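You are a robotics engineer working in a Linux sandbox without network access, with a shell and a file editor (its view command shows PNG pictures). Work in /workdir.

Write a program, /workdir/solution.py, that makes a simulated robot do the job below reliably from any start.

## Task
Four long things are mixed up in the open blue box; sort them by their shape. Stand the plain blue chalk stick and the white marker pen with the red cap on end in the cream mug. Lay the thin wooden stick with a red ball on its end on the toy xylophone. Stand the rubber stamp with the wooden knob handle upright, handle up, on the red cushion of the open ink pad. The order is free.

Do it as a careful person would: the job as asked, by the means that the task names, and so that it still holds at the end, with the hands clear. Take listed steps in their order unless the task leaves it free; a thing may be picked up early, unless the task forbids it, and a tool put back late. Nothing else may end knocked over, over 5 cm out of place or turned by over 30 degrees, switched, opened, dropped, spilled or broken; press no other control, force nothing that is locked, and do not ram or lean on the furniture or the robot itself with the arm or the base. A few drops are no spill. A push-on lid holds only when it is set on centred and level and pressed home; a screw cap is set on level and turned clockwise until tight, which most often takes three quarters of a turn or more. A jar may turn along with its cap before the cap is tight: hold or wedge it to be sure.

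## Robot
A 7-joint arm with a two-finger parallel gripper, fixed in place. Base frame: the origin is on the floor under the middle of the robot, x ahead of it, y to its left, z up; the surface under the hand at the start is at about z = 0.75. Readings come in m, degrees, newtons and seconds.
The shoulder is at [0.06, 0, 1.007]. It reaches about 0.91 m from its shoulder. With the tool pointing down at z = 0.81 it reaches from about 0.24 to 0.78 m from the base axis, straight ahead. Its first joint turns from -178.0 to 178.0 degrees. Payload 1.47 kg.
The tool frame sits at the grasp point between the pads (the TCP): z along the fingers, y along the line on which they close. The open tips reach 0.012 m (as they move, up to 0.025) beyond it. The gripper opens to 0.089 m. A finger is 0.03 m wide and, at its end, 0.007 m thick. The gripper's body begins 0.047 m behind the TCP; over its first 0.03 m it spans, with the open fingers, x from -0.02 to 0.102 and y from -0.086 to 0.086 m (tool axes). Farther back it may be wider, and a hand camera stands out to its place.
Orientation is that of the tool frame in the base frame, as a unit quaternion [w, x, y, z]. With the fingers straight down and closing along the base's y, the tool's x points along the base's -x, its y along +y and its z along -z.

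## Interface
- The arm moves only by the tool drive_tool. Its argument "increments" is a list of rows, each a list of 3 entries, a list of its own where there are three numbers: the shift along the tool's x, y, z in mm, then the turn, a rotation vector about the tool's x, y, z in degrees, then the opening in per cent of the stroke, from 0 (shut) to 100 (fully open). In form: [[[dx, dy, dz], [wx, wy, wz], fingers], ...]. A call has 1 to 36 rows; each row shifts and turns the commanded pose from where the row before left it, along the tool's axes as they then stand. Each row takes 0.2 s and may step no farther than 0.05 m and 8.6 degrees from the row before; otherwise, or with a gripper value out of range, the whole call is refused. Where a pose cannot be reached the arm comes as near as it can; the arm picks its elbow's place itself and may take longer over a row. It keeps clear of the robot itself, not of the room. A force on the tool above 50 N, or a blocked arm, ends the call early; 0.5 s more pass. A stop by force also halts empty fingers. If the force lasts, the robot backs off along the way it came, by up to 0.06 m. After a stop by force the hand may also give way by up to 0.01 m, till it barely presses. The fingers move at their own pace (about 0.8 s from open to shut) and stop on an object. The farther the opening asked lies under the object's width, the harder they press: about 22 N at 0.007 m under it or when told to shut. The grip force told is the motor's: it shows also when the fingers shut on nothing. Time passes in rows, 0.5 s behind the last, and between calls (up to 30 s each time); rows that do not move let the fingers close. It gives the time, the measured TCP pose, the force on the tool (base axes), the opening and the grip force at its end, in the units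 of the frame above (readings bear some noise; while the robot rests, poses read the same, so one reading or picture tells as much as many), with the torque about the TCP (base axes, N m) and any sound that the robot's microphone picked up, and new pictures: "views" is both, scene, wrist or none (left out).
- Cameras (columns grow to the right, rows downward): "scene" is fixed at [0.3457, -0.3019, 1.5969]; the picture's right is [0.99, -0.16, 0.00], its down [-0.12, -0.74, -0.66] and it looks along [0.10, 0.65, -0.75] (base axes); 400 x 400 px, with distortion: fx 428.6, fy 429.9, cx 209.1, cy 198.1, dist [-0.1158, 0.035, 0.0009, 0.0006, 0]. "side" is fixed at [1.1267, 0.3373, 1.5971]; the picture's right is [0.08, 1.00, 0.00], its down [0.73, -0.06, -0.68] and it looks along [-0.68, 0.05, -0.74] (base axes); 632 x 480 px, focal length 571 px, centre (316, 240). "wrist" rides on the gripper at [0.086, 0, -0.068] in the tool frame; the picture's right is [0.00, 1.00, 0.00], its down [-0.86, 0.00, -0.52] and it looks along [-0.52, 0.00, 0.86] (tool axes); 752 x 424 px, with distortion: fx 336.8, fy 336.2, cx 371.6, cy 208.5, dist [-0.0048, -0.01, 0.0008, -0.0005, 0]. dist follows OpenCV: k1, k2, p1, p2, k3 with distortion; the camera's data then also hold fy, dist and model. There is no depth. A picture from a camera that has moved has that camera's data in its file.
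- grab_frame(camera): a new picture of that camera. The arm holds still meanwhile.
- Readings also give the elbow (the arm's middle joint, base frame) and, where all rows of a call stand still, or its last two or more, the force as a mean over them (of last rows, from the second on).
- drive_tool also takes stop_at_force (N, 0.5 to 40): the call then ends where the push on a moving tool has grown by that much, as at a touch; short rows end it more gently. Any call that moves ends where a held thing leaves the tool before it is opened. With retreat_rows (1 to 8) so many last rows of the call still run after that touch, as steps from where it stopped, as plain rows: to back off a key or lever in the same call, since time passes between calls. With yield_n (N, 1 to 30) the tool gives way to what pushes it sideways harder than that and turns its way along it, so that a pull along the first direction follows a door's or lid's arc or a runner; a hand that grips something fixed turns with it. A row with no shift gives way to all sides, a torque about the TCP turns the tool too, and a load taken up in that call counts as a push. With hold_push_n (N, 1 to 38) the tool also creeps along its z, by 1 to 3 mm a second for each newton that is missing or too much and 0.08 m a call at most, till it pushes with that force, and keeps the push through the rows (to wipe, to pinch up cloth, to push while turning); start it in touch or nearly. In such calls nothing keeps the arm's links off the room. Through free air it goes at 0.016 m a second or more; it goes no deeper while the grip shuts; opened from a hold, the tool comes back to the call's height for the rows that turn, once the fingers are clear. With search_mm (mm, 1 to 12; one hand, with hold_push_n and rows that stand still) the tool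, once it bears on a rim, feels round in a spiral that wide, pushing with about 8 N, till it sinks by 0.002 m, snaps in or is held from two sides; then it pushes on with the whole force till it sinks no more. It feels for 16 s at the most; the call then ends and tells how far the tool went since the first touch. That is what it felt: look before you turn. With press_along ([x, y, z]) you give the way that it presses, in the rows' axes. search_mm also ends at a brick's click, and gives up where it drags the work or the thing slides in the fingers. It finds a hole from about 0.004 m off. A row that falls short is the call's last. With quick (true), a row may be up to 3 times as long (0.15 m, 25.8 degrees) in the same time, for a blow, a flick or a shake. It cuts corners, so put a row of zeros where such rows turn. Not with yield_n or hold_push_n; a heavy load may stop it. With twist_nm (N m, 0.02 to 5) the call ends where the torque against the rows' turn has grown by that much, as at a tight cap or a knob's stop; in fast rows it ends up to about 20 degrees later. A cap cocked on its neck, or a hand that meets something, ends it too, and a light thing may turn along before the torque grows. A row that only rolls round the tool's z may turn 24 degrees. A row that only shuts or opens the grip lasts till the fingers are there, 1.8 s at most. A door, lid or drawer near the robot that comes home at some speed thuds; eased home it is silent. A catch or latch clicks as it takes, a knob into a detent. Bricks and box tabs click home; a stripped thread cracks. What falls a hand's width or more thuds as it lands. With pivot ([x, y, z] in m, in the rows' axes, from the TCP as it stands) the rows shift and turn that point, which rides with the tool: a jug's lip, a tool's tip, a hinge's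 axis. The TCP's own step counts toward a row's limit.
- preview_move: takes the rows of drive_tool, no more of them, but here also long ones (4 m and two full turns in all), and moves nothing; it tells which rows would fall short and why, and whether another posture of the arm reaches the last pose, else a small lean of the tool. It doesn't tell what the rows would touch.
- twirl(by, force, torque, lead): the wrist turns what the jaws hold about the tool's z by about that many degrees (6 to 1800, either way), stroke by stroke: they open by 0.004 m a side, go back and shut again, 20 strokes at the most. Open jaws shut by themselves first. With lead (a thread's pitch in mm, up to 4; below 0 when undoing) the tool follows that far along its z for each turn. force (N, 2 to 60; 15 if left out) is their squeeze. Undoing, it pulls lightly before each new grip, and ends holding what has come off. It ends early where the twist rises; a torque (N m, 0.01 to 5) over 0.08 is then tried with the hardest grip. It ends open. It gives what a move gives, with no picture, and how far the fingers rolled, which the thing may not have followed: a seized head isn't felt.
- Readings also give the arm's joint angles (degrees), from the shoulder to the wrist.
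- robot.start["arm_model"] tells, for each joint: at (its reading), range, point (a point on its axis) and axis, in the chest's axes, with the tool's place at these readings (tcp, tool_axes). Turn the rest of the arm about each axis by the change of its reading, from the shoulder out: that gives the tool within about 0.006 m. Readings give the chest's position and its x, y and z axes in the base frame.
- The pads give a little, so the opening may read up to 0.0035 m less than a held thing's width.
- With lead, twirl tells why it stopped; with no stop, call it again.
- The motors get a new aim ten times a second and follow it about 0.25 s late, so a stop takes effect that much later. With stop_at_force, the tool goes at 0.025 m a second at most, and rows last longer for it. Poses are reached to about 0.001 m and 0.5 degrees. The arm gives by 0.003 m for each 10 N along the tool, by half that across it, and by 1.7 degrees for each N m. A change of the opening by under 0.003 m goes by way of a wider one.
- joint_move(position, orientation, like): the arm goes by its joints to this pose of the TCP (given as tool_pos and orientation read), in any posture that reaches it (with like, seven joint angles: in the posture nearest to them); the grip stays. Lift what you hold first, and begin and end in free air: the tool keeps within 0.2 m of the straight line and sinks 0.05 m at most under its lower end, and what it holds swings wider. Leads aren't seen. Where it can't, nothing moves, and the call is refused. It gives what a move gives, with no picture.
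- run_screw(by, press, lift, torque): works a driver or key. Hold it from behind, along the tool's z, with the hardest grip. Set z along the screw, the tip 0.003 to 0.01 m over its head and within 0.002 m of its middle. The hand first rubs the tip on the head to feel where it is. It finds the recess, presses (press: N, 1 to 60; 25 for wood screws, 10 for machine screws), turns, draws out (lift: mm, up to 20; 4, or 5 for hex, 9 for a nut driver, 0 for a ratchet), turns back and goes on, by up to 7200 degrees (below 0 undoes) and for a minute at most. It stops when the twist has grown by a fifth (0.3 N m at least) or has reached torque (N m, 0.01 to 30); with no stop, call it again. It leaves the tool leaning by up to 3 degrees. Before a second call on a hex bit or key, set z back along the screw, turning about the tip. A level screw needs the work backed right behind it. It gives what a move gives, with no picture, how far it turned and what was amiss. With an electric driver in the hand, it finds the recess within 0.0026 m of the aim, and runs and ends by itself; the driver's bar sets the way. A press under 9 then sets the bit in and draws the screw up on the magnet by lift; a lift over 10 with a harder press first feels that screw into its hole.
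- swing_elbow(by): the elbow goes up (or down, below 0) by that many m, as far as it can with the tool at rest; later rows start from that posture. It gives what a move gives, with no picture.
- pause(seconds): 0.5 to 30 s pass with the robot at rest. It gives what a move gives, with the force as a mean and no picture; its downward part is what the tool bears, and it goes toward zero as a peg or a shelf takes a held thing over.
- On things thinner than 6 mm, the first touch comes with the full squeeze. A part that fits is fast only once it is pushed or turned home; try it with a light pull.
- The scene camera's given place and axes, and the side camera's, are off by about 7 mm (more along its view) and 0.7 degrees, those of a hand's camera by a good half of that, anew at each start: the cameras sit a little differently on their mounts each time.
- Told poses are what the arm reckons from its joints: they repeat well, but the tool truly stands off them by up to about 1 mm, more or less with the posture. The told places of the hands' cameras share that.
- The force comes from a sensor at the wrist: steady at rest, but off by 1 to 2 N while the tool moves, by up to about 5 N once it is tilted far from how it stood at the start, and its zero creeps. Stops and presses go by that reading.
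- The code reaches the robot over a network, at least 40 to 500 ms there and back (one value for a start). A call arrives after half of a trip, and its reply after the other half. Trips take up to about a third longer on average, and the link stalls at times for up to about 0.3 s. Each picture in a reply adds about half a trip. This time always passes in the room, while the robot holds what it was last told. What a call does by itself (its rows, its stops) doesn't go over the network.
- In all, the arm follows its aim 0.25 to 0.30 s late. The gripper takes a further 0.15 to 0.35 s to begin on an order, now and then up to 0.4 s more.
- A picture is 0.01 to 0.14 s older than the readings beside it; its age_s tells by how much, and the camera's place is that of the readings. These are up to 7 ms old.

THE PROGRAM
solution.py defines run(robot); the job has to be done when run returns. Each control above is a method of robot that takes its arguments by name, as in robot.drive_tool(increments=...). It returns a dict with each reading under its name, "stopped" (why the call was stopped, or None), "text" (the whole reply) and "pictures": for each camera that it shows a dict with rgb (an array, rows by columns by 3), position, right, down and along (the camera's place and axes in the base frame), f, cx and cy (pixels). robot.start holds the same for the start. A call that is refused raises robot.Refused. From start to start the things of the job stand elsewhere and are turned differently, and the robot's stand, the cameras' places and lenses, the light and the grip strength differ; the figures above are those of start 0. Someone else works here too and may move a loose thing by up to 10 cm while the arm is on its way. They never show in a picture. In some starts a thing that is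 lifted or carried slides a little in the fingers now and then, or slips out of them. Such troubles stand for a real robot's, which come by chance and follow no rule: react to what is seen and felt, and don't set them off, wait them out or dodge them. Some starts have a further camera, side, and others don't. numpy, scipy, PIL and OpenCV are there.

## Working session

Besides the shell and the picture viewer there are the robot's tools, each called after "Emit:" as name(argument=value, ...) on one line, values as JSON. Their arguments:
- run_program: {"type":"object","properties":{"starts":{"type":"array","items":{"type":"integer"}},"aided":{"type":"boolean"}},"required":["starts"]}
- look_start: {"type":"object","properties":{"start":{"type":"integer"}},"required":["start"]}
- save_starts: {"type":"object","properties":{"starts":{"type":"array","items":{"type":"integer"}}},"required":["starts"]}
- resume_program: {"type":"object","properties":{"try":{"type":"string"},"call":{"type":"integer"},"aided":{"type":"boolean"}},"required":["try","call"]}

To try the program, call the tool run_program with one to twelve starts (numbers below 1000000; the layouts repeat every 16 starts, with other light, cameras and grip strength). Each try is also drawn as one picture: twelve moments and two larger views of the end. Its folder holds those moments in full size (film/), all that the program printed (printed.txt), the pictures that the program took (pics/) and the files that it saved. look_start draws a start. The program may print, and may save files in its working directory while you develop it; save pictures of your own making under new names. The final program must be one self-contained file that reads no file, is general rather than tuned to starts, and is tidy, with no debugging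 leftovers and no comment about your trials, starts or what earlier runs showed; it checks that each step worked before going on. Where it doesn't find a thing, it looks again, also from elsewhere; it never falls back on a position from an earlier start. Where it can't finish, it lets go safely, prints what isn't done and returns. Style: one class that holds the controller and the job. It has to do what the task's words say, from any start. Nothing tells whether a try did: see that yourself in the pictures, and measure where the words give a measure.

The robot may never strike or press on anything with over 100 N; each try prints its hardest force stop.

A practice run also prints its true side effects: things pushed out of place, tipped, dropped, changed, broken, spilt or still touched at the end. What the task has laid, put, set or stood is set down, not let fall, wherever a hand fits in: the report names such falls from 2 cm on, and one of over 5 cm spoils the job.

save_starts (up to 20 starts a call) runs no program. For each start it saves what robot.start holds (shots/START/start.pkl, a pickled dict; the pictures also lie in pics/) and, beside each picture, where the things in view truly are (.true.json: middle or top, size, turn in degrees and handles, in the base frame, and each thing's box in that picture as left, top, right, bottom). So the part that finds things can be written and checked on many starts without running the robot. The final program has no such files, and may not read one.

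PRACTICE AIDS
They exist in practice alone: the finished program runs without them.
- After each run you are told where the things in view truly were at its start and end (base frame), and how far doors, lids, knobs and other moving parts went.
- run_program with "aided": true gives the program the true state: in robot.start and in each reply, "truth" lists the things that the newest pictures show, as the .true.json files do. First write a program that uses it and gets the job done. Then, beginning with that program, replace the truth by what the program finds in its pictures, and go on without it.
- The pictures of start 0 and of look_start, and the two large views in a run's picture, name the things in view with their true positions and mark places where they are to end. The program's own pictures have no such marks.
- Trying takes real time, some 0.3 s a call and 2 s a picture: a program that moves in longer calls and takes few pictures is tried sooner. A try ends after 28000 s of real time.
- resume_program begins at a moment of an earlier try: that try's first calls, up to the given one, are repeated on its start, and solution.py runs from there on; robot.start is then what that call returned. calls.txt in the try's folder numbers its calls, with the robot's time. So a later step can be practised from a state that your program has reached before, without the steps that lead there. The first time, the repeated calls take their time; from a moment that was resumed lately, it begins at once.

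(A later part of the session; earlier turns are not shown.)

```bash
cd /workdir; cat src/c_vision.py
```

```text
# ------------------------------------------------------------------ vision

# How freely a fitted pose may shift along x, y, z and turn about them.
ON_A_LEVEL = (0.01, 0.01, 0, 0, 0, 10)
WITHOUT_TURNING = (0.01, 0.01, 0, 0, 0, 0.2)
ANY_WAY = (0.01, 0.01, 0.005, 8, 8, 10)
FAST_IN_THE_FINGERS = (0.0002, 0.001, 0.0002, 0.5, 0.1, 0.5)
LOOSE_IN_THE_FINGERS = (0.001, 0.001, 0.001, 0.5, 2, 0.5)
SAME = 0.7
MAP_CELLS = np.arange(-1.1, 1.1, 0.01)


def table_white(rgb, previous=None):
    """The colour of the bare table in a picture, which stands for white."""
    pixels = rgb[::4, ::4].reshape(-1, 3).astype(np.float32) + 1
    white = np.float32([215, 205, 190]) if previous is None else previous
    for spread in (0.2, 0.08, 0.05) if previous is None else (0.07,):
        level = pixels / white
        plain = (level.min(1) > (1 - spread) * level.max(1)) & (level.max(1) > 0.7)
        sound = plain & (pixels.max(1) < 250)
        if previous is None and sound.mean() > 0.01:
            bright = pixels[sound, 1] >= np.median(pixels[sound, 1])
            white = np.median(pixels[sound][bright], axis=0)
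        if plain.mean() > 0.05:
            white = white * np.percentile(pixels[plain, 1], 60) / white[1]
    return white.astype(np.float32)


def told_pose(picture):
    """The camera's pose as the robot tells it."""
    pose = shift(*picture["position"])
    pose[:3, :3] = Rotation.from_matrix(np.c_[picture["right"], picture["down"], picture["along"]]).as_matrix()
    return pose


def make_view(picture, white, pose):
    """A picture made white-balanced and free of distortion, with its camera."""
    focal = np.array([picture["f"], picture.get("fy", picture["f"])])
    centre = np.array([picture["cx"], picture["cy"]])
    matrix = np.array([[focal[0], 0, centre[0]], [0, focal[1], centre[1]], [0, 0, 1]])
    height, width = picture["rgb"].shape[:2]
    maps = cv2.initUndistortRectifyMap(matrix, np.array(picture.get("dist", np.zeros(5)), float),
                                       None, matrix, (width, height), cv2.CV_32FC1)
    image = np.minimum(picture["rgb"].astype(np.float32) / white, 255 / white.max())
    image = cv2.remap(image, *maps, cv2.INTER_LINEAR, borderMode=cv2.BORDER_REPLICATE)
    image = cv2.GaussianBlur(image, (0, 0), 0.6)
    clear = np.zeros((height, width), np.float32)
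    clear[3:-3, 3:-3] = 1
    return SimpleNamespace(image=image, hsv=cv2.cvtColor(image, cv2.COLOR_RGB2HSV), pose=pose,
                           focal=focal, centre=centre, clear=clear, shade=0.0, colours={}, blobs={})


def colour_map(view, colour):
    """How well each pixel matches a named colour, from 0 to 1."""
    if colour not in view.colours:
        hue, *limits = COLOURS[colour]
        match = np.ones(view.clear.shape, np.float32)
        if hue:
            match *= np.clip((hue[1] - np.abs(wrap(view.hsv[..., 0] - hue[0]))) / 8 + 0.5, 0, 1)
        for channel, (low, high), soft in zip((1, 2), limits, (0.06, 0.1)):
            level = view.hsv[..., channel]
            match *= np.clip(np.minimum(level - low, high - level) / soft + 0.5, 0, 1)
        view.colours[colour] = match
    return view.colours[colour]


def project(view, points):
    local = (points - view.pose[:3, 3]) @ view.pose[:3, :3]
    return local[..., :2] / np.maximum(local[..., 2:], 1e-3) * view.focal + view.centre


def on_level(view, pixels, height):
    """Where the lines of sight through pixels meet a level plane."""
    rays = np.c_[(pixels - view.centre) / view.focal, np.ones(len(pixels))] @ view.pose[:3, :3].T
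    eye = view.pose[:3, 3]
    return eye + rays * ((height - eye[2]) / np.minimum(rays[:, 2:], -1e-3))


def sample(image, pixels):
    """The image between its pixels; zero outside it."""
    flat = np.clip(pixels.reshape(-1, 2), -10, 1e4).astype(np.float32)
    grid = np.resize(flat, (len(flat) // 1024 + 1, 1024, 2))
    values = cv2.remap(image, grid, None, cv2.INTER_LINEAR)
    return values.reshape(-1, *image.shape[2:])[:len(flat)].reshape(pixels.shape[:-1] + image.shape[2:])


def silhouette(view, bodies, margin):
    """The pixels of convex bodies (arrays of points), widened by a margin."""
    mask = np.zeros(view.clear.shape, np.float32)
    for points in bodies:
        depth = (points - view.pose[:3, 3]) @ view.pose[:3, 2] - 0.015
        ahead = depth > 0
        if ahead.any():
            share = depth[ahead, None] / (depth[ahead, None] - depth[~ahead])
            cuts = points[ahead, None] + share[..., None] * (points[~ahead] - points[ahead, None])
            hull = cv2.convexHull(project(view, np.r_[points[ahead], cuts.reshape(-1, 3)]).astype(np.int32))
            cv2.fillConvexPoly(mask, hull, 1)
            cv2.polylines(mask, [hull], True, 1, 2 * margin + 1)
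    return mask


def masked(view, hidden=(), within=None, shade=0.0):
    """The same view without what some bodies hide, only within others if given, and dark below a level."""
    clear = view.clear * (1 - silhouette(view, hidden, 2))
    if within is not None:
        clear *= silhouette(view, within, 2)
    return SimpleNamespace(**{**vars(view), "clear": clear, "shade": shade, "blobs": {}})


def outline(view, parts, pose):
    """For each part the visible points of its outline, with their outward normals."""
    parts = [piece for piece in lit(parts, pose, view.shade) if piece.normal is None or
             (carry(invert(pose), view.pose[None, :3, 3])[0] - piece.points[0]) @ piece.normal > 0.01]
    rings = []
    for piece in parts:
        points = carry(pose, piece.points)
        pixels = np.clip(project(view, points), -4000, 4000)
        order = cv2.convexHull(pixels.astype(np.float32), returnPoints=False)[:, 0]
        sides = np.roll(pixels[order], -1, 0) - pixels[order]
        lengths = np.linalg.norm(sides, axis=1) + 1e-9
        normals = np.c_[sides[:, 1], -sides[:, 0]] / lengths[:, None]
        rings.append((points[order], pixels[order], lengths, normals,
                      np.linalg.norm(points.mean(0) - view.pose[:3, 3])))
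    for piece, (corners, _, lengths, normals, depth) in zip(parts, rings):
        ends = np.cumsum(lengths)
        along = np.arange(1, ends[-1], max(2.0, ends[-1] / 240))
        side = np.searchsorted(ends, along)
        left = ((ends[side] - along) / lengths[side])[:, None]
        points = corners[side] * left + np.roll(corners, -1, 0)[side] * (1 - left)
        pixels = project(view, points)
        shown = sample(view.clear, pixels) > 0.99
        for other, (_, ring, _, outward, other_depth) in zip(parts, rings):
            if other is not piece and other.solid and piece.solid and (
                    other.colour == piece.colour or other_depth < depth):
                outside = (pixels @ outward.T - (ring * outward).sum(1)).max(1)
                shown &= outside > (1.5 if other.colour == piece.colour else -1.0)
        yield piece, points[shown], normals[side][shown]


def find_edges(view, parts, pose, reach):
    """Looks across the outline, reach pixels either way, for the true edges.

    Gives the outline's points, each one's distance to its edge in pixels, how that
    shrinks as the point moves in space, and how clear the edge is."""
    offsets = np.arange(-reach - 2, reach + 2.1, 0.5)
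    found = [(np.zeros((0, 3)), np.zeros(0), np.zeros((0, 3)), np.zeros(0))]
    for piece, points, normals in outline(view, parts, pose):
        if not len(points):
            continue
        pixels = project(view, points)
        lines = pixels[:, None] + offsets[:, None] * normals[:, None]
        colours, match = sample(view.image, lines), sample(colour_map(view, piece.colour), lines)
        contrast = np.linalg.norm(colours[:, 6:-2] - colours[:, 2:-6], axis=2)
        plain = np.clip(contrast / (np.linalg.norm(colours[:, 4:-4], axis=2) + 0.1) / 0.06, 0, 1)
        clarity = plain * match[:, :-8] * (1 - SAME * match[:, 8:]) * sample(view.clear, lines[:, 4:-4])
        near = offsets[4:-4]
        best = np.argmax(contrast * clarity * (1 - 0.5 * (near / reach) ** 2), axis=1)
        peak = contrast * (np.abs(near - near[best, None]) <= 1.5)
        peak = np.clip(peak - 0.7 * peak.max(1, keepdims=True), 0, None) + 1e-9
        depth = (points - view.pose[:3, 3]) @ view.pose[:3, 2]
        slope = np.c_[normals * view.focal, -(normals * (pixels - view.centre)).sum(1)]
        found.append((points, (peak * near).sum(1) / peak.sum(1),
                      slope / depth[:, None] @ view.pose[:3, :3].T,
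                      clarity[np.arange(len(best)), best]))
    return [np.concatenate(column) for column in zip(*found)]


def solve_robustly(slopes, gaps, weights, spread, moved, scale):
    """One least-squares step that ignores stray edges and heeds the expected spread."""
    step = np.zeros(len(spread))
    for _ in range(4):
        trust = weights / (1 + ((gaps - slopes @ step) / scale) ** 2) ** 2 * 0.1
        step = np.linalg.solve((slopes.T * trust) @ slopes + np.diag(spread ** -2.0),
                               (slopes.T * trust) @ gaps - moved * spread ** -2.0)
    return step


def fit(views, parts, pose, spread, frame=None):
    """Moves a pose till the parts' outlines lie on the edges in all views.

    spread tells how freely it may shift along and turn about the axes of frame."""
    if frame is None:
        frame = shift(*carry(pose, np.concatenate([p.points.mean(0)[None] for p in parts])).mean(0))
    spread = np.r_[spread[:3], np.radians(spread[3:])] + 1e-7
    moved = np.zeros(6)
    size = parts[0].width * views[0].focal[0] / apart(views[0].pose, frame)[0]   # in pixels
    for reach in np.geomspace(np.clip(0.35 * size, 10, 28), 2, 6).round():
        edges = [find_edges(view, parts, pose, reach) for view in views]
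        points, gaps, slopes, weights = (np.concatenate(column) for column in zip(*edges))
        points, slopes = carry(invert(frame), points), slopes @ frame[:3, :3]
        step = solve_robustly(np.c_[slopes, np.cross(points, slopes)], gaps, weights, spread,
                              moved, 0.6 * reach)
        pose = frame @ twist(step) @ invert(frame) @ pose
        moved += step
    return pose


def fit_camera(views, parts, pose):
    """Finds how the camera truly sits on its mount from views of a known body.

    Corrects the views; gives that correction and the body's pose."""
    spread = np.r_[0.05, 0.05, 0.3, [0.004] * 3, [np.radians(0.4)] * 3, 0.5]
    moved, correction = np.zeros(10), np.eye(4)  # the last unknown: how far blur shifts an edge
    for reach in (14, 10, 7, 5, 3, 3):
        rows = []
        for view in views:
            points, gaps, slopes, weights = find_edges(view, parts, pose, reach)
            local, local_slopes = carry(invert(view.pose), points), slopes @ view.pose[:3, :3]
            rows.append((np.c_[slopes[:, :2], np.cross(points - pose[:3, 3], slopes)[:, 2],
                               -local_slopes, -np.cross(local, local_slopes), np.ones(len(gaps))],
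                         gaps - moved[9], weights))
        step = solve_robustly(*(np.concatenate(column) for column in zip(*rows)), spread, moved,
                              0.6 * reach)
        place = shift(*pose[:3, 3])
        pose = place @ twist([*step[:2], 0, 0, 0, step[2]]) @ invert(place) @ pose
        correction = correction @ twist(step[3:9])
        for view in views:
            view.pose = view.pose @ twist(step[3:9])
        moved += step
    return correction, pose


def sharpness(view, pixels, normals):
    """How plainly an edge runs through each pixel, square to its normal (0 to 1)."""
    steps = 1.5 * np.stack([normals, normals[:, ::-1] * [1, -1]])
    one, other = sample(view.image, pixels + steps), sample(view.image, pixels - steps)
    across, along = np.linalg.norm(one - other, axis=2) / (np.linalg.norm(one + other, axis=2) + 0.2)
    return np.clip((across - along - 0.005) / 0.035, 0, 1)


def likeness(views, parts, pose):
    """How well the views bear out parts at a pose (0 to 1), and how much of them they show."""
    tally = {id(piece): np.zeros(4) for piece in parts}
    shown = []
    for view in views:
        counts = np.zeros(2)
        for piece, points, normals in outline(view, parts, pose):
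            match, pixels = colour_map(view, piece.colour), project(view, points)
            probes = project(view, carry(pose, piece.probes))
            clear = sample(view.clear, probes)
            inside = np.maximum(sample(match, pixels - 2 * normals), sample(match, pixels - 4 * normals))
            edge = sharpness(view, pixels, normals) * inside * (1 - 0.5 * sample(match, pixels + 3 * normals))
            tally[id(piece)] += edge.sum(), len(edge), sample(match, probes) @ clear, clear.sum()
            counts += clear.sum(), len(clear)
        shown.append(counts[0] / max(counts[1], 1))
    scores = [np.sqrt(fill / fills) * (0.1 + 0.9 * (edge + 2) / (edges + 4))
              for edge, edges, fill, fills in tally.values() if fills >= 2]
    return (float(np.exp(np.log(np.add(scores, 0.01)).mean())) if scores else 0.0), (max(shown) + np.mean(shown)) / 2


def rough_likeness(views, parts, poses):
    """A quick rating of many poses: the parts' colours are there, and not all around too."""
    total, count = np.zeros((2, len(parts), len(poses)))
    for view in views:
        distance = np.median(np.linalg.norm(carry(poses, parts[0].probes[:1])[:, 0] - view.pose[:3, 3], axis=1))
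        for i, piece in enumerate(parts):
            size = round(1.25 ** round(np.log(piece.width * view.focal[0] / distance) / np.log(1.25)))
            key = piece.colour, size
            if key not in view.blobs:
                match = colour_map(view, piece.colour)
                near, far = (cv2.blur(match, (2 * int(k * size) + 1,) * 2) for k in (0.2, 1.3))
                view.blobs[key] = np.dstack([(near - 0.8 * far) * view.clear, view.clear])
            values = sample(view.blobs[key], project(view, carry(poses, piece.probes))).sum(1)
            total[i] += values[:, 0]
            count[i] += values[:, 1]
    return np.sqrt(np.clip(total / (count + 4), 0, None)).mean(0)


def candidates(views, item, rest, level, allowed, keep):
    """The most promising poses of a thing that rests in one way on one level."""
    parts = lit(item.parts, shift(z=level) @ rest, views[0].shade)
    if not parts:
        return []
    key = parts[0]
    key_point = carry(rest, key.points).mean(0)
    step = key.width / 3
    spots = []
    for view in views:
        rows, columns = np.nonzero((colour_map(view, key.colour) * view.clear)[::2, ::2] > 0.5)
        spots.append(on_level(view, 2.0 * np.c_[columns, rows], level + key_point[2])[:, :2])
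    spots = np.concatenate(spots)
    spots = np.unique(np.round(spots[allowed(spots)] / step), axis=0) * step
    if not len(spots):
        return []

    def place(guess):
        return (shift(guess[:, 0], guess[:, 1], level) @ turn("z", guess[:, 2])
                @ shift(*-key_point[:2]) @ rest)

    if len(spots) > 300:
        spots = spots[np.argsort(-rough_likeness(views, [key], place(np.c_[spots, 0 * spots[:, 0]])))[:300]]
    yaw_step = min(15.0, np.degrees(min(p.width for p in parts) / np.ptp(item.points, axis=0).max()) * 2)
    guess = np.array([[*spot, yaw] for spot in spots for yaw in np.arange(0, item.turns, yaw_step)])
    rating = rough_likeness(views, parts, place(guess))
    best = []
    while len(best) < 2 * keep and rating.max() > 0.1:
        best.append(guess[rating.argmax()])
        off = guess - best[-1]
        turned = np.abs(wrap(off[:, 2] * 360 / item.turns)) * item.turns / 360
        rating[(np.hypot(off[:, 0], off[:, 1]) < 0.8 * key.width) & (turned < 35)] = 0
    if not best:
        return []
    best, random = np.array(best), np.random.default_rng(0)
    for scale in (0.7, 0.4, 0.2):
        jitter = np.r_[np.zeros((1, 3)), random.normal(size=(50, 3))] * [step, step, yaw_step] * scale
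        trials = best[:, None] + jitter
        rating = rough_likeness(views, parts, place(trials.reshape(-1, 3))).reshape(len(best), -1)
        best = trials[np.arange(len(best)), rating.argmax(1)]
    return list(place(best[np.argsort(-rating.max(1))[:keep]]))


def sighting(views, item, pose, spread=ON_A_LEVEL):
    """A pose fitted to the views, with its score: its likeness, less when little of the thing is shown."""
    pose = fit(views, item.parts, pose, spread)
    score, shown = likeness(views, item.parts, pose)
    return pose, score * min(1.0, 0.2 + shown)


def search(views, item, allowed, level, rests, spread=ON_A_LEVEL, keep=3):
    """Sightings of a thing on a level. allowed tells for places (n x 2) whether it may be there."""
    return [sighting(views, item, pose, spread)
            for rest in rests for pose in candidates(views, item, rest, level, allowed, keep)]


def best_of(sightings):
    return max(sightings, key=lambda entry: entry[1], default=(None, 0.0))


def around(point, radius):
    return lambda spots: np.linalg.norm(spots - point[:2], axis=1) < radius


def fit_in_hand(view, item, held):
    """How a thing sits in the tool frame: as before, unless the view plainly shows that it has slid or swung."""
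    parts = [piece for piece in item.parts if piece.normal is None]
    pads = view.tool @ shift(z=0.012)

    def attempt(spread, swing=0, slide=0):
        """A fitted pose, and how much more of its outline lies on edges than not."""
        start = pads @ turn("y", swing) @ invert(pads) @ view.tool @ held @ shift(z=slide)
        pose = fit([view], parts, start, spread, pads)
        _, gaps, _, clarity = find_edges(view, parts, pose, 5)
        return pose, (np.minimum(2.5 * clarity, 1) * np.exp(-gaps ** 2 / 2) - 0.3).sum()

    pose, score = attempt(FAST_IN_THE_FINGERS)
    moved = [attempt(LOOSE_IN_THE_FINGERS, swing, slide)
             for swing in range(-60, 61, 10) for slide in (-0.02, -0.01, 0, 0.01, 0.02)]
    other, gain = best_of([(p, s - score) for p, s in moved])
    return invert(view.tool) @ other, gain, score


def clutter_heights(views):
    """A map of how high unknown things may stand: space before bare table is free."""
    x, y = np.meshgrid(MAP_CELLS, MAP_CELLS, indexing="ij")
    heights = np.full(x.shape, TABLE)
    bare = [cv2.blur(colour_map(view, "bare") * view.clear, (5, 5)) for view in views]
    for z in TABLE + np.arange(0.005, 0.1, 0.01):
        points = np.dstack([x, y, np.full(x.shape, z)])
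        free = np.any([sample(mask, project(view, points)) > 0.7 for view, mask in zip(views, bare)], axis=0)
        heights[~free] = z + 0.005
    return heights
```

```bash
cd /workdir; cat src/d_arm.py src/e_plan.py
```

```text
# ------------------------------------------------------------ arm and hand

STROKE = 0.0889
FINGER_HALF = 0.015


def fingertip(opening):
    """How far the fingertips reach beyond the TCP; they swing on parallel links."""
    return np.sqrt(0.055 ** 2 - (0.0355 - (STROKE - opening) / 2) ** 2) - 0.0299


def taper(near, far):
    """The corners of a body between two rectangles, each given as (z, x range, y range)."""
    return np.concatenate([cuboid(x, y, (z,)) for z, x, y in (near, far)])


def finger_bodies(opening):
    tip, inner, across = fingertip(opening), opening / 2, (-FINGER_HALF, FINGER_HALF)
    blade = taper((tip, across, (inner, inner + 0.007)), (tip - 0.036, across, (inner, inner + 0.010)))
    root = taper((tip - 0.036, across, (inner, inner + 0.014)),
                 (tip - 0.066, across, (inner + 0.004, inner + 0.036)))
    return [body * [1, side, 1] for body in (blade, root) for side in (1, -1)]


def hand_bodies(opening):
    """The gripper without its fingers: knuckles, body, side block, camera, bracket and wrist."""
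    wide = 0.058 + 0.028 * opening / STROKE
    return [taper((fingertip(opening) - 0.06, (-0.01, 0.01), (-wide, wide)), (-0.085, (-0.01, 0.01), (-wide, wide))),
            taper((-0.047, (-0.02, 0.02), (-0.053, 0.053)), (-0.077, (-0.023, 0.023), (-0.053, 0.053))),
            taper((-0.077, (-0.023, 0.023), (-0.053, 0.053)), (-0.15, (-0.04, 0.04), (-0.05, 0.05))),
            taper((-0.085, (-0.05, -0.02), (-0.02, 0.02)), (-0.135, (-0.052, -0.02), (-0.02, 0.02))),
            taper((-0.052, (0.07, 0.104), (-0.023, 0.023)), (-0.092, (0.07, 0.112), (-0.023, 0.023))),
            taper((-0.075, (0.07, 0.1), (-0.012, 0.012)), (-0.145, (0.02, 0.05), (-0.012, 0.012))),
            taper((-0.15, (-0.042, 0.042), (-0.042, 0.042)), (-0.27, (-0.048, 0.048), (-0.048, 0.048)))]


@lru_cache
def hand_skin(opening):
    """Points all over the fingers and, with some room to spare, the rest of the hand."""
    roomy = [body + 0.003 * np.sign(body - body.mean(0)) for body in hand_bodies(opening)]
    return np.r_[skin(finger_bodies(opening), 0.005), skin(roomy, 0.009)]


def make_arm(model, chest):
    """The arm's joints in the base frame, from the robot's own model of them."""
    tool = shift(*(chest + model["tcp"]))
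    tool[:3, :3] = Rotation.from_matrix(np.transpose(model["tool_axes"])).as_matrix()
    axes = np.array(model["axis"])
    axes /= np.linalg.norm(axes, axis=1, keepdims=True)
    return SimpleNamespace(at=np.array(model["at"]), limits=np.array(model["range"]), axes=axes,
                           points=chest + model["point"], tool=tool, shoulder=chest + model["point"][1])


def forward(arm, joints):
    """For postures (n x 7): the tool poses, and each joint's axis and a point on it."""
    pose = np.tile(np.eye(4), (len(joints), 1, 1))
    axes, points = np.zeros((2, len(joints), 7, 3))
    for i, (axis, point) in enumerate(zip(arm.axes, arm.points)):
        axes[:, i], points[:, i] = pose[:, :3, :3] @ axis, pose[:, :3, :3] @ point + pose[:, :3, 3]
        angle = np.radians(joints[:, i] - arm.at[i])[:, None, None]
        cross = np.zeros((4, 4))
        cross[:3, :3] = np.cross(np.eye(3), axis)
        cross[:3, 3] = -np.cross(axis, point)
        pose = pose + np.sin(angle) * (pose @ cross) + (1 - np.cos(angle)) * (pose @ (cross @ cross))
    return pose @ arm.tool, axes, points


def postures(arm, tools):
    """Elbow-up joint angles for tool poses, and how awkward each is (inf: out of reach)."""
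    wrist = tools[:, :3, 3] - 0.25 * tools[:, :3, 2] - arm.shoulder
    bearing = heading(wrist)
    joints = np.tile([0.0, 0, 0, 105, 0, 70, 0], (len(tools), 1))
    joints[:, 0] = bearing
    joints[:, 1] = np.interp(np.hypot(wrist[:, 0], wrist[:, 1]), (0.2, 0.75), (-30, 50))
    joints[:, 6] = wrap(bearing - heading(tools[:, :3, 1]) - 90)
    ease = np.array([1, 1, 0.15, 1, 0.6, 1, 1])
    for _ in range(25):
        poses, axes, points = forward(arm, joints)
        error = np.c_[tools[:, :3, 3] - poses[:, :3, 3],
                      0.15 * np.cross(poses[:, :3, :3], tools[:, :3, :3], axis=1).sum(2)]
        slopes = np.concatenate([np.cross(axes, poses[:, None, :3, 3] - points), 0.3 * axes], axis=2)
        weighted = slopes * ease[:, None]
        step = (weighted @ np.linalg.solve(np.swapaxes(slopes, 1, 2) @ weighted + 5e-4 * np.eye(6),
                                           error[..., None]))[..., 0]
        joints += np.degrees(step / np.maximum(1, np.abs(step).max(1, keepdims=True) / 0.4))
    joints = wrap(joints)
    room = np.minimum(joints - arm.limits[:, 0], arm.limits[:, 1] - joints).min(1)
    hand = carry(tools, np.array([[0, 0, 0], [0.09, 0, -0.07], [0, 0, -0.1], [0, 0, -0.25]])) - arm.shoulder
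    from_column = np.hypot(hand[..., 0], hand[..., 1]).min(1)
    stretch = np.linalg.norm(points[:, 4] - arm.shoulder, axis=1)
    cost = (np.exp((12 - room) / 8) + np.exp((0.16 - from_column) / 0.02) + np.exp((stretch - 0.635) / 0.01)
            + (joints[:, 2] / 60) ** 2 + (joints[:, 4] / 110) ** 2 + (joints[:, 6] / 250) ** 2
            + np.exp(-(joints[:, 5] / 15) ** 2) * (joints[:, 4] / 30) ** 2)
    flipped = np.einsum("nij,nij->n", poses[:, :3, :3], tools[:, :3, :3]) < 2.9
    cost[(np.linalg.norm(error, axis=1) > 0.001) | flipped | (room < 6) | (from_column < 0.14)] = np.inf
    return joints, cost


def between(start, end, stride):
    """Poses along the straight way from one pose to another, without the first."""
    distance, angle = apart(start, end)
    count = int(max(distance / stride, angle / 4)) + 1
    shares = np.arange(1, count + 1)[:, None] / count
    poses = shift(*(start[:3, 3] + shares * (end[:3, 3] - start[:3, 3])).T)
    poses[:, :3, :3] = start[:3, :3] @ Rotation.from_rotvec(shares * turning(start, end)).as_matrix()
    return poses


# ---------------------------------------------------------------- planning
# The hand comes to everything straight from above, so a height map tells what is in its way.

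CELL = 0.001
MARGINS = (2, 3, 5, 8, 12)                 # in cells
PENALTIES = (np.inf, 1.0, 0.6, 0.3, 0.1)   # for coming within each margin
FINGER_GAP = 0.0018                        # between the fingertips and what a thing lies on
LINE_OF_SIGHT = np.linspace((0.075, 0, -0.05), (0.04, 0, -0.02), 20)   # from the camera toward the fingers
RELEASE_GAP = 0.007                        # how much wider than a thing the fingers open to let go


def make_world(arm, poses, bodies, clutter):
    """What the planner knows: height maps of the known bodies, one for each margin, and of all else."""
    points = np.concatenate(bodies)[:, :2]
    corner = points.min(0) - 0.3
    heights = np.full(((points.max(0) + 0.3 - corner) / CELL).astype(int), TABLE, np.float32)
    grid = np.dstack(np.meshgrid(MAP_CELLS, MAP_CELLS, indexing="ij"))
    clutter = clutter.copy()
    for body in bodies:
        cells = np.round((body[:, :2] - corner) / CELL).astype(np.int32)
        cv2.fillConvexPoly(heights, cv2.convexHull(cells[:, ::-1].copy()), float(body[:, 2].max()))
        clutter[over(body, grid, 0.015)] = TABLE
    layers = []
    for margin, step in zip(MARGINS, np.diff(MARGINS, prepend=0)):
        disc = np.hypot(*np.mgrid[-step:step + 1, -step:step + 1]) < step + 0.3
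        heights = cv2.dilate(heights, disc.astype(np.uint8))
        # Tall things are also kept away from upward; low surfaces are there to be touched.
        layers.append(np.where(heights > TABLE + 0.06, heights + margin * CELL, heights - 0.003))
    return SimpleNamespace(arm=arm, poses=poses, corner=corner, layers=np.dstack(layers), clutter=clutter - 0.003)


def look_up(heights, corner, cell, places):
    cells = np.round((places[:, :2] - corner) / cell).astype(int)
    return heights[tuple(np.clip(cells, 0, np.array(heights.shape[:2]) - 1).T)]


def crowding(world, poses, points):
    """For each pose, the cost of the points it carries coming near to anything."""
    rows, columns = np.nonzero(poses[:, 2, :3] @ points.T + poses[:, 2, 3:] < TABLE + 0.15)
    places = np.einsum("nij,nj->ni", poses[rows, :3, :3], points[columns]) + poses[rows, :3, 3]
    cost, sunk = np.zeros((2, len(poses)))
    for penalty, near in zip(PENALTIES, (look_up(world.layers, world.corner, CELL, places) > places[:, 2:]).T):
        cost[np.unique(rows[near])] += penalty
    np.maximum.at(sunk, rows, look_up(world.clutter, MAP_CELLS[0], 0.01, places) - places[:, 2])
    return cost + 60 * sunk


def leaning(world, tools):
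    """The cost of the tool's lean alone; inf where the arm is plainly too short."""
    lean = np.degrees(np.arccos(np.clip(-tools[..., 2, 2], -1, 1)))
    reach = np.linalg.norm(tools[..., :3, 3] - 0.25 * tools[..., :3, 2] - world.arm.shoulder, axis=-1)
    cost = (lean / 70) ** 2 + (lean / 58) ** 6 + (3 * tools[..., 2, 1]) ** 4
    return np.where((lean < 68) & (reach < 0.73), cost, np.inf)


def tool_cost(world, tools, openings):
    """The cost of the hand's nearness to things and of the arm's posture, at and above these poses."""
    cost = np.zeros(len(tools))
    for opening in np.unique(openings):
        some = openings == opening
        cost[some] = crowding(world, tools[some], hand_skin(round(opening, 3)))
    for rise in (0.0, 0.11):
        some = np.isfinite(cost)
        cost[some] += postures(world.arm, shift(z=rise) @ tools[some])[1] / 2
    return cost


def grips(item, pose):
    """Where a thing may be pinched: (place along it, depth behind the fingertips, closing direction, width, cost)."""
    if item is CHALK:
        return [(place, 0.013, pose[:3, axis], width, extra + 2.0 * (abs(place - 0.048) / 0.037) ** 2)
                for place in (0.011, 0.02, 0.027, 0.048, 0.069, 0.076, 0.085)
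                for axis, width, extra in ((0, 0.02, 0.0), (1, 0.031, 0.3))]
    if item is STAMP and pose[2, 2] > 0.8:
        return [(0.062, depth, pose[:3, :3] @ turn("z", angle)[:3, 0], 0.032, cost)
                for angle in range(0, 180, 15) for depth, cost in ((0.026, 0.0), (0.019, 0.3), (0.013, 0.8))]
    across = np.cross(UP, pose[:3, 2]) + 1e-6 * pose[:3, 0]
    across /= np.linalg.norm(across)
    if item is STAMP:
        return [(0.062, 0.015, across, 0.032, 0.0), (0.013, 0.015, pose[:3, 0], 0.062, 0.6),
                (0.013, 0.015, pose[:3, 1], 0.032, 0.6)]
    if item is MARKER:
        places = [(place, 0.018, 6 * abs(place - 0.0675))
                  for place in (0.017, 0.027, 0.045, 0.0675, 0.095, 0.108, 0.118)]
    else:
        places = [(place, 0.008, 12 * abs(place - 0.105)) for place in (0.03, 0.06, 0.085, 0.105, 0.125)]
    rolls = [(Rotation.from_rotvec(np.radians(roll) * pose[:3, 2]).apply(across), abs(roll) / 12)
             for roll in (0, 12, -12)]
    return [(place, 0.013, closing, width, cost + extra) for place, width, cost in places for closing, extra in rolls]


def grasps(world, item, pose):
    """Ways to take a thing: its poses in the tool frame, the widths gripped, the openings and the costs."""
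    floor = carry(pose, item.points)[:, 2].min() + FINGER_GAP
    entries = []
    for place, depth, closing, width, cost in grips(item, pose):
        point = pose[:3, 3] + place * pose[:3, 2]
        for y in (closing, -closing) if abs(closing[2]) < 0.6 else ():
            z = (y[2] * y - UP) / np.sqrt(1 - y[2] ** 2)
            grip = shift(*point)
            grip[:3, :3] = np.c_[np.cross(y, z), y, z]
            tools = grip @ turn("y", np.arange(-56, 57, 8.0)) @ shift(z=depth - fingertip(width))
            pads = carry(tools, cuboid((-FINGER_HALF, FINGER_HALF), (0,), (fingertip(width),)))
            for spare, extra in ((0.024, 0.0), (0.012, 0.8)):
                tips = carry(tools, np.concatenate(finger_bodies(width + spare) + finger_bodies(width)))
                rise = np.maximum(0, floor - tips[..., 2].min(1))
                bites = point[2] - rise - pads[..., 2].min(1)
                entries += [(tool, width, width + spare, cost + extra + np.exp(1 - bite / 0.002))
                            for tool, bite in zip(shift(z=rise) @ tools, bites) if bite > 0.002]
    tools, widths, openings, costs = (np.array(column) for column in zip(*entries))
    held = invert(tools) @ pose
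    costs += np.where(carry(held, item.points)[..., 2].min(1) > -0.04, leaning(world, tools), np.inf)
    some = np.isfinite(costs)
    costs[some] += (tool_cost(world, tools[some], openings[some])
                    + np.minimum(0.7, crowding(world, tools[some], LINE_OF_SIGHT)))
    some = np.isfinite(costs)
    return SimpleNamespace(held=held[some], widths=widths[some], openings=openings[some], costs=costs[some])


def end_over_end(item):
    return shift(z=item.length) @ turn("x", 180)


def with_crowding(world, item, entries):
    """The poses and costs of (pose, cost) entries, with the cost of the thing coming near to others."""
    poses, costs = (np.array(column) for column in zip(*entries))
    return poses, costs + crowding(world, poses, skin(item.bodies, 0.005))


def goals(world, item):
    """The poses in which a thing is where it belongs, with a cost for each."""
    home = HOMES[item.name]
    surface = world.poses[home.name] @ shift(z=surface_height(home))
    if item is STAMP:
        entries = [(surface @ turn("z", half + off), (off / 18) ** 2)
                   for half in (0, 180) for off in (0, 8, -8, 16, -16)]
    elif item is MALLET:
        lying = shift(-item.length / 2) @ item.rests[0]
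        entries = [(surface @ shift(-0.006) @ turn("z", half + off) @ lying @ turn("z", roll), (off / 8) ** 2)
                   for half in (0, 180) for off in (0, 8, -8) for roll in (0, 12, -12)]
    elif item is CHALK and not over(carry(surface, home.bodies[1]), world.poses.get("marker", np.eye(4))[:3, 3]):
        entries = [(surface @ turn("z", angle) @ shift(side) @ end, 0.0) for angle in range(0, 360, 20)
                   for side in (0.006, -0.006) for end in (np.eye(4), end_over_end(item))]
    else:
        x, y = (grid.ravel() for grid in np.meshgrid(*[np.arange(-0.026, 0.027, 0.002)] * 2))
        spots = surface @ shift(x, y)
        blocked = look_up(world.layers[..., 0], world.corner, CELL, spots[:, :3, 3]) > surface[2, 3] + 0.003
        room = np.hypot(x[:, None] - x[blocked], y[:, None] - y[blocked]).min(1, initial=0.05)
        spot = spots[np.minimum(room, 0.034 - np.hypot(x, y)).argmax()]
        entries = [(spot @ turn("z", angle) @ end, extra) for angle in range(0, 360, 15)
                   for end, extra in ((np.eye(4), 0.0), (end_over_end(item), 1.0 * (item is MARKER)))]
    return with_crowding(world, item, entries)


def stages(world, item):
    """Poses in which a thing could be set down to be taken anew, with a cost for each."""
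    floor = world.poses[BOX.name] @ shift(z=surface_height(BOX))
    centred = shift(*-carry(item.rests[0], item.middle[None])[0, :2]) @ item.rests[0]
    return with_crowding(world, item, [(floor @ shift(x) @ turn("z", angle) @ centred, 0.0)
                                       for x in (0.05, -0.05) for angle in (0, 180)])


def best_move(world, holds, poses, costs):
    """The cheapest way to bring a thing to one of some poses: (cost, which hold, which pose)."""
    tools = poses @ invert(holds.held)[:, None]
    bounds = holds.costs[:, None] + costs + leaning(world, tools)
    order = np.argsort(bounds, axis=None)[:min(np.isfinite(bounds).sum(), 6000)]
    best = np.inf, None, None
    for first in range(0, len(order), 300):
        rows, columns = np.unravel_index(order[first:first + 300], bounds.shape)
        if bounds[rows[0], columns[0]] > best[0] - 0.3:
            break
        total = bounds[rows, columns] + tool_cost(world, tools[rows, columns], holds.widths[rows] + RELEASE_GAP)
        if total.min() < best[0]:
            best = total.min(), rows[total.argmin()], columns[total.argmin()]
    return best


def plan(world, item, holds):
    """The best of some holds, the pose to bring the thing to with it, and whether that is its goal.

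    Where no hold will do for the goal, the thing goes to a stage on the way there."""
    poses, costs = goals(world, item)
    count = len(poses)
    for detours in range(3):
        if detours:
            stops, stop_costs = stages(world, item)
            onward = [cost + 1 + best_move(world, grasps(world, item, stop), poses, costs)[0]
                      if np.isfinite(cost) else np.inf for stop, cost in zip(stops, stop_costs)]
            poses, costs = np.r_[poses[:count], stops], np.r_[costs[:count], onward]
        cost, row, column = best_move(world, holds, poses, costs)
        if cost < 7 + 6 * detours:
            return row, poses[column], column < count
    raise RuntimeError(f"no clear way to move the {item.name}")
```

```bash
cd /workdir; cat src/f_job.py
```

```text
# ----------------------------------------------------------------- the job

SURE = {"blue box": 0.5, "mug": 0.36, "ink pad": 0.42, "xylophone": 0.55,
        "chalk": 0.52, "stamp": 0.55, "mallet": 0.55, "marker": 0.45}   # the least score of a true sighting
PLAIN = 0.72        # a score that leaves no doubt
SETBACKS = 10       # so many are put up with for each thing
SIDES = ((-0.02, 0.07), (-0.02, -0.07))   # where the camera stands off a thing for a pair of views


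class Sorter:
    """Sorts the four long things out of the blue box. A step that fails raises RuntimeError."""

    def __init__(self, robot):
        self.robot, self.reading = robot, robot.start
        self.arm = make_arm(robot.start["arm_model"], np.array(robot.start["chest position"]))
        picture = robot.start["pictures"]["wrist"]
        self.white = table_white(picture["rgb"])
        self.mount = invert(self.tool) @ told_pose(picture)
        self.opening = STROKE
        self.poses = {}      # by name, where each thing was last seen
        self.traces = {}     # by name, where to begin looking for a thing that is lost
        self.clutter = None
        self.load = None     # the thing in the fingers
        self.held = None     # its pose in the tool frame
        self.width = None    # its width between the fingers
        self.setbacks = {item.name: 0 for item in LONG_THINGS}

    # ---- moving

    @property
    def tool(self):
        pose = shift(*self.reading["tool_pos"])
        pose[:3, :3] = Rotation.from_quat(np.roll(self.reading["orientation"], -1)).as_matrix()
        return pose

    def command(self, control, **arguments):
        try:
            self.reading = control(**arguments)
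        except self.robot.Refused as refusal:
            raise RuntimeError(f"a move is refused: {refusal}") from None

    def still_row(self):
        return [[0, 0, 0], [0, 0, 0], 100 * self.opening / STROKE]

    def drive(self, poses, **options):
        """Moves the tool through poses, or till it is stopped."""
        before = np.r_[self.tool[None], poses[:-1]]
        rows = [[(1000 * step[:3, 3]).tolist(), np.degrees(turning(np.eye(4), step)).tolist(), self.still_row()[2]]
                for step in invert(before) @ poses] + [self.still_row()]
        for first in range(0, len(rows), 36):
            self.command(self.robot.drive_tool, increments=rows[first:first + 36], **options)
            if self.reading["stopped"]:
                break
        self.check_grip()

    def check_arrival(self):
        if self.reading["stopped"]:
            raise RuntimeError(f"a move has ended early: {self.reading['stopped']}")

    def move(self, poses, **options):
        """Moves the tool through poses, all the way."""
        self.drive(poses, **options)
        self.check_arrival()

    def set_fingers(self, opening):
        self.opening = min(opening, STROKE)
        self.command(self.robot.drive_tool, increments=[self.still_row()] * 3)

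    def check_grip(self):
        if self.load and self.reading["gripper_width"] < 0.5 * self.width:
            item, self.load = self.load, None
            self.lose(item, np.r_[self.tool[:2, 3], TABLE])
            raise RuntimeError(f"the {item.name} has slipped out")

    def extent(self):
        """The corners of the hand and its load, in the tool frame."""
        bodies = finger_bodies(0.0) + finger_bodies(STROKE) + hand_bodies(STROKE)
        return np.concatenate(bodies + ([carry(self.held, self.load.points)] if self.load else []))

    def above(self, tool):
        """The tool pose raised till the hand and its load pass over everything."""
        tops = [carry(self.poses[item.name], item.points)[:, 2].max() for item in self.standing()]
        clear = max(tops + [TABLE + 0.1]) + (0.03 if self.load else 0.02)
        return shift(z=max(0.0, clear - carry(tool, self.extent())[:, 2].min())) @ tool

    def rise(self):
        goal = self.above(self.tool)
        if apart(self.tool, goal)[0] > 0.005:
            self.move(between(self.tool, goal, 0.012))

    def travel(self, tool):
        """Goes over everything to a tool pose, or to the free air straight above it."""
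        self.rise()
        self.swing(self.above(tool))

    def swing(self, goal, splits=3):
        """Goes by the joints, elbow up; by way of a pose in between where the hand would dip or stray."""
        joints, cost = postures(self.arm, goal[None])
        if not np.isfinite(cost[0]):
            raise RuntimeError("a place is out of reach")
        way = forward(self.arm, np.linspace(self.reading["joint angles"], joints[0], 11))[0]
        dip = max(self.above(pose)[2, 3] - pose[2, 3] for pose in way)
        stray = np.linalg.norm(way[5, :3, 3] - (way[0] + way[-1])[:3, 3] / 2)
        if splits and (dip > 0.008 or stray > 0.12):
            self.swing(shift(z=dip / 2) @ self.above(way[5]), splits - 1)
            self.swing(goal, splits - 1)
            return
        orientation = np.roll(Rotation.from_matrix(goal[:3, :3]).as_quat(), 1)
        self.command(self.robot.joint_move, position=goal[:3, 3].tolist(), orientation=orientation.tolist(),
                     like=joints[0].tolist())
        self.check_grip()
        self.check_arrival()

    # ---- looking

    def look(self):
        """A picture from the hand's camera, without the fingers."""
        self.command(self.robot.drive_tool, increments=[self.still_row()], views="wrist")
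        self.check_grip()
        picture = self.reading["pictures"]["wrist"]
        self.white = table_white(picture["rgb"], self.white)
        view = make_view(picture, self.white, self.tool @ self.mount)
        view.tool = self.tool
        return masked(view, [carry(self.tool, body) for body in finger_bodies(self.reading["gripper_width"])])

    def viewpoint(self, target, distance, offset=(0, 0), yaw=0):
        """A tool pose from which the camera faces a target from above, as nearly as the arm allows, or None.

        offset shifts the camera outward and to the left; yaw turns the picture."""
        bearing = heading(target - self.arm.shoulder)
        frame = shift(*target) @ turn("z", bearing)
        roll, pitch, spin = (grid.ravel() for grid in np.meshgrid(
            np.arange(-30, 31, 7.5), np.arange(-60, 31, 7.5), np.arange(-90, 91, 30.0)))
        cameras = (frame @ turn("x", roll) @ turn("y", pitch) @ turn("z", spin - 90) @ turn("x", 180)
                   @ shift(z=-distance))
        aside = np.copysign(22, -offset[1]) if self.load else 0   # past the load, which fills the middle
        tools = cameras @ turn("y", aside) @ invert(self.mount)
        miss = np.linalg.norm((invert(frame) @ cameras)[:, :2, 3] - offset, axis=1)
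        cost = (miss / 0.06) ** 2 + ((spin - yaw) / 60) ** 2
        some = np.argsort(cost)[:500]
        joints, awkward = postures(self.arm, tools[some])
        cost = cost[some] + awkward + np.abs(joints - self.reading["joint angles"]).max(1) / 300
        return tools[some[cost.argmin()]] if np.isfinite(cost.min()) and abs(bearing) < 120 else None

    def look_at(self, target, distance, offsets=SIDES, yaws=(0, 0, 0)):
        """Views of a target from those of some viewpoints that the arm can reach."""
        views = []
        for offset, yaw in zip(offsets, yaws):
            tool = self.viewpoint(target, distance, offset, yaw)
            if tool is not None:
                self.travel(tool)
                views.append(self.look())
        return views

    # ---- knowing where things are

    def standing(self):
        """The things whose places are known."""
        return [item for item in HOLDERS + LONG_THINGS if item.name in self.poses]

    def bodies(self, item):
        return [carry(self.poses[item.name], body) for body in item.bodies]

    def middle(self, item):
        return carry(self.poses[item.name], item.middle[None])[0]

    def holder_of(self, item):
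        """The holder that a thing is in or on, if any."""
        return next((holder for holder in self.standing() if holder.name not in HOMES and item.name in HOMES
                     and over(self.bodies(holder)[0], self.middle(item))), None)

    def contents(self, holder):
        return [item for item in self.standing() if self.holder_of(item) is holder]

    def lose(self, item, trace):
        self.poses.pop(item.name, None)
        self.traces[item.name] = trace

    def note(self, item, pose):
        """Notes where a thing is. What is in a holder has gone along if that was moved."""
        if item.name in self.poses and apart(self.poses[item.name], pose)[0] > 0.008:
            old = self.poses[item.name]
            pose = min((pose @ turn("z", angle) for angle in range(0, 360, item.turns)),
                       key=lambda alike: apart(old, alike)[1])
            for content in self.contents(item):
                self.poses[content.name] = pose @ invert(old) @ self.poses[content.name]
        self.poses[item.name] = pose

    def unhidden(self, view, item, holder, place=None):
        """What is left of a view for seeing a thing in or on a holder (None: on the table), at a place if known."""
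        def off(point):
            return np.linalg.norm((point - view.pose[:3, 3])[:2])

        others = [other for other in self.standing() if other is not item and other is not holder
                  and (other.name in HOMES or (holder is None and item.name in HOMES))
                  and (place is None or off(self.middle(other)) < off(place) + 0.03)]
        hidden = [body for other in others for body in self.bodies(other)]
        if self.load:
            hidden += [carry(view.tool @ self.held, body) for body in self.load.bodies]
        within, shade = None, 0.0
        if holder is BOX or holder is MUG:
            surface, rim = self.bodies(holder)[1] * [1, 1, 0], TABLE + holder.length
            within = [np.r_[surface + rim * UP, surface + (rim + 0.06) * UP]]
            shade = rim if holder is MUG else 0.0
        return masked(view, hidden, within, shade)

    def views_of(self, views, item):
        """What is left of views for seeing a thing where it is thought to be."""
        return [self.unhidden(view, item, self.holder_of(item), self.middle(item)) for view in views]

    def in_sight(self, views, item):
        return likeness(self.views_of(views, item), item.parts, self.poses[item.name])[1] > 0.45

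    def grounds(self, views, item, allowed):
        """What a thing may rest on: the holder (None: the table), the views of it, the places and the level."""
        for holder in self.standing() if item.name in HOMES else ():
            if holder.name not in HOMES and (holder is not MUG or HOMES[item.name] is MUG):
                yield (holder, [self.unhidden(view, item, holder) for view in views],
                       lambda spots, body=self.bodies(holder)[0]: allowed(spots) & over(body, spots, 0.02),
                       TABLE + surface_height(holder))
        yield None, [self.unhidden(view, item, None) for view in views], allowed, TABLE

    def best_sighting(self, views, item, allowed):
        """Searches views for a thing: at rest, else leaning or on top of something."""
        grounds = list(self.grounds(views, item, allowed))
        found = [entry for _, shown, places, level in grounds
                 for entry in search(shown, item, places, level, item.rests)]
        if item.name in self.poses:
            found.append(sighting(self.views_of(views, item), item, self.poses[item.name]))
        if item.name in HOMES and best_of(found)[1] < PLAIN and len(views) > 1:
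            for holder, shown, places, level in grounds:
                odd = search(shown, item, places, level, item.leans, ANY_WAY, keep=1)
                for rise in (0.012, 0.025, 0.045, 0.09) if holder is None else (0.012,):
                    odd += search(shown, item, places, level + rise, item.rests, ANY_WAY, keep=1)
                found += [(pose, score - 0.08) for pose, score in odd]
        return best_of(found)

    def find(self, views, item, allowed):
        """Notes where views show a thing; tells whether they do."""
        pose, score = self.best_sighting(views, item, allowed)
        if score > SURE[item.name]:
            self.note(item, pose)
        return score > SURE[item.name]

    def confirm(self, view, item, patience):
        """Refines a thing's place from close by. False if it isn't there or seems more likely to be elsewhere."""
        pose, score = sighting(self.views_of([view], item), item, self.poses[item.name], WITHOUT_TURNING)
        rival = self.best_sighting([view], item, around(self.middle(item), 0.15))[1]
        if score < 0.14 / patience or rival > score + 0.15 * patience:
            return False
        self.poses[item.name] = pose
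        return True

    def update(self, views, target, sought):
        """Brings up to date the other things that views of a target show well."""
        for item in self.standing():
            if item is not sought and np.linalg.norm(self.middle(item) - target) < 0.16 and self.in_sight(views, item):
                self.find(views, item, around(self.middle(item), 0.15))

    def inspect(self, item, target):
        """Looks closely for a thing near a target, and once more if it is well off it. Tells whether it is there."""
        for _ in range(3):
            views = self.look_at(target, 0.3)
            if not views:
                break
            self.update(views, target, item)
            if not self.find(views, item, around(target, 0.2)):
                break
            if around(target, 0.05)(self.middle(item)[None, :2]):
                return True
            target = self.middle(item)
        return False

    def locate(self, item):
        """Notes where a thing is now. Looks where it was, then from higher up and ever farther around."""
        trace = self.middle(item) if item.name in self.poses else self.traces[item.name]
        if self.inspect(item, trace):
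            return
        rings = lathe((0, 0.22), sides=5), lathe((0, 0.45), sides=7)
        for target in trace + np.concatenate([np.zeros((1, 3)), *rings]):
            views = self.look_at(target, 0.45, ((0.04, 0.1), (-0.1, -0.1)))
            if views and self.find(views, item, around(target, 0.4)) and self.inspect(item, self.middle(item)):
                return
        self.lose(item, trace)
        raise RuntimeError(f"the {item.name} is not to be seen")

    def survey(self):
        """Finds the box, from views of it the camera's true mount, and then everything else."""
        picture = self.robot.start["pictures"]["scene"]
        scene = make_view(picture, table_white(picture["rgb"]), told_pose(picture))
        guess = best_of(search([scene], BOX, around(self.arm.shoulder, 0.9), TABLE, BOX.rests))[0]
        self.traces[BOX.name] = np.r_[(self.tool if guess is None else guess)[:2, 3], TABLE + 0.05]
        self.locate(BOX)
        box = self.middle(BOX)
        wide = [view for angle in (28, 0, -28) for view in
                self.look_at(turn("z", heading(box) + angle)[:3, 0] * 0.58 + TABLE * UP, 0.58, [(0, 0)])]
        close = self.look_at(box, 0.33, ((-0.04, 0.04), (-0.06, 0), (-0.04, -0.04)), (-80, 0, 80))
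        correction, self.poses[BOX.name] = fit_camera(wide + close, BOX.parts, self.poses[BOX.name])
        self.mount = self.mount @ correction
        self.clutter = clutter_heights(wide + close)
        for item in HOLDERS[1:] + LONG_THINGS:
            self.traces[item.name] = box
            self.find(close if item.name in HOMES else wide, item, around(box, 0.2 if item.name in HOMES else 0.8))

    # ---- handling

    def check_hold(self, view):
        """Notes how the load sits between the fingers now."""
        pass

    def world(self, item):
        """The planner's picture of everything but one thing."""
        others = [other for other in self.standing() if other is not item]
        return make_world(self.arm, {other.name: self.poses[other.name] for other in others},
                          [body for other in others for body in self.bodies(other)], self.clutter)

    def descend(self, item, aim, watched, heights):
        """Comes down in steps to heights above the tool pose that aim gives, with a look before each."""
        planned = aim()
        self.travel(planned)
        for height in heights:
            view = self.look()
            if height == heights[0] and not self.in_sight([view], watched):
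                self.locate(watched)
                self.travel(planned)
                view = self.look()
            if self.load:
                self.check_hold(view)
            if self.in_sight([view], watched) and not self.confirm(view, watched, 1 + self.setbacks[item.name] / 3):
                raise RuntimeError(f"the {watched.name} has moved")
            distance, angle = apart(planned, aim())
            if distance > 0.008 or angle > 8:
                raise RuntimeError(f"the way to the {watched.name} has changed")
            level = shift(z=self.tool[2, 3] - aim()[2, 3]) @ aim()
            self.move(np.r_[between(self.tool, level, 0.004), between(level, shift(z=height) @ aim(), 0.005)],
                      stop_at_force=6)

    def take(self, item):
        world = self.world(item)
        holds = grasps(world, item, self.poses[item.name])
        failures = self.setbacks[item.name]   # after each, the choice is a little different
        holds.costs += np.random.default_rng(failures).uniform(0, 0.2 * failures, len(holds.costs))
        choice = plan(world, item, holds)[0]
        held, width = holds.held[choice], holds.widths[choice]
        self.set_fingers(holds.openings[choice])
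        self.descend(item, lambda: self.poses[item.name] @ invert(held), item, (0.04, 0.0))
        self.set_fingers(0.0)
        if not -0.005 < self.reading["gripper_width"] - width < 0.004:
            raise RuntimeError(f"the fingers have missed the {item.name}")
        self.load, self.held, self.width = item, held, width
        del self.poses[item.name]
        self.rise()
        self.check_hold(self.look())

    def set_down(self):
        item = self.load
        hold = SimpleNamespace(held=self.held[None], widths=np.array([self.width]), costs=np.zeros(1))
        _, pose, final = plan(self.world(item), item, hold)
        holder = HOMES[item.name] if final else BOX
        place = invert(self.poses[holder.name]) @ pose

        def aim():
            return self.poses[holder.name] @ place @ invert(self.held)

        self.descend(item, aim, holder, (0.05, 0.015))
        self.drive(between(self.tool, shift(z=-0.012) @ aim(), 0.001), stop_at_force=3)
        touched = self.reading["stopped"]
        self.check_hold(self.look())
        if not touched or apart(self.tool, aim())[0] > 0.015:
            raise RuntimeError(f"the {item.name} has not come to rest where it should")
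        self.poses[item.name] = self.poses[holder.name] @ place
        self.load = None
        self.set_fingers(self.width + RELEASE_GAP)

    def withdraw(self):
        """Takes the empty hand up into free air and opens it."""
        if self.opening == 0:
            self.set_fingers(self.reading["gripper_width"] + RELEASE_GAP)
        self.rise()
        if self.opening < STROKE:
            self.set_fingers(STROKE)

    def let_go(self):
        """Lowers the load into the box till it touches something, and opens."""
        item, box = self.load, self.middle(BOX)
        upright = shift(*box) @ turn("z", heading(self.poses[BOX.name][:3, 0])) @ turn("x", 180)
        tools = upright @ turn("z", (0, 180)) @ shift(z=box[2] - TABLE - 0.03)
        tool = tools[postures(self.arm, tools)[1].argmin()]
        self.travel(tool)
        self.drive(between(self.tool, tool, 0.002), stop_at_force=3)
        self.load = None
        self.lose(item, box)
        self.withdraw()

    def at_home(self, item):
        """Whether a thing was last seen as the task wants it."""
        if item.name not in self.poses or self.holder_of(item) is not HOMES[item.name]:
            return False
        pose, surface = self.poses[item.name], self.bodies(HOMES[item.name])[1]
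        if abs(carry(pose, item.points)[:, 2].min() - surface[0, 2]) > 0.015:
            return False
        if item is STAMP:
            return pose[2, 2] > 0.98 and over(surface, carry(pose, item.bodies[0]), 0.001).all()
        if item is MALLET:
            return abs(pose[2, 2]) < 0.2 and over(surface, carry(pose, np.outer((0.05, 0.16), UP))).all()
        return abs(pose[2, 2]) > 0.75

    def sort(self, item):
        """Brings one thing to its place, starting over where a step fails. Tells whether it had to be handled."""
        handled = False
        while self.setbacks[item.name] < SETBACKS:
            try:
                if not self.load:
                    self.withdraw()
                    self.locate(item)
                    if self.at_home(item):
                        break
                self.locate(HOMES[item.name])
                if not self.load:
                    self.setbacks[item.name] += handled
                    handled = True
                    self.take(item)
                self.set_down()
            except RuntimeError as setback:
                print(f"{item.name}: {setback}")
                self.setbacks[item.name] += 1
        if self.load:
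            self.let_go()
        return handled

    def run(self):
        """Sorts all four things, round after round till one finds nothing left to do."""
        try:
            self.survey()
            while any([self.sort(item) for item in LONG_THINGS]):
                pass
            self.withdraw()
        except RuntimeError as failure:
            print(failure)
        undone = [item.name for item in LONG_THINGS if not self.at_home(item)]
        print(f"not done: {', '.join(undone)}" if undone else "all four things are in their places")


def run(robot):
    Sorter(robot).run()
```

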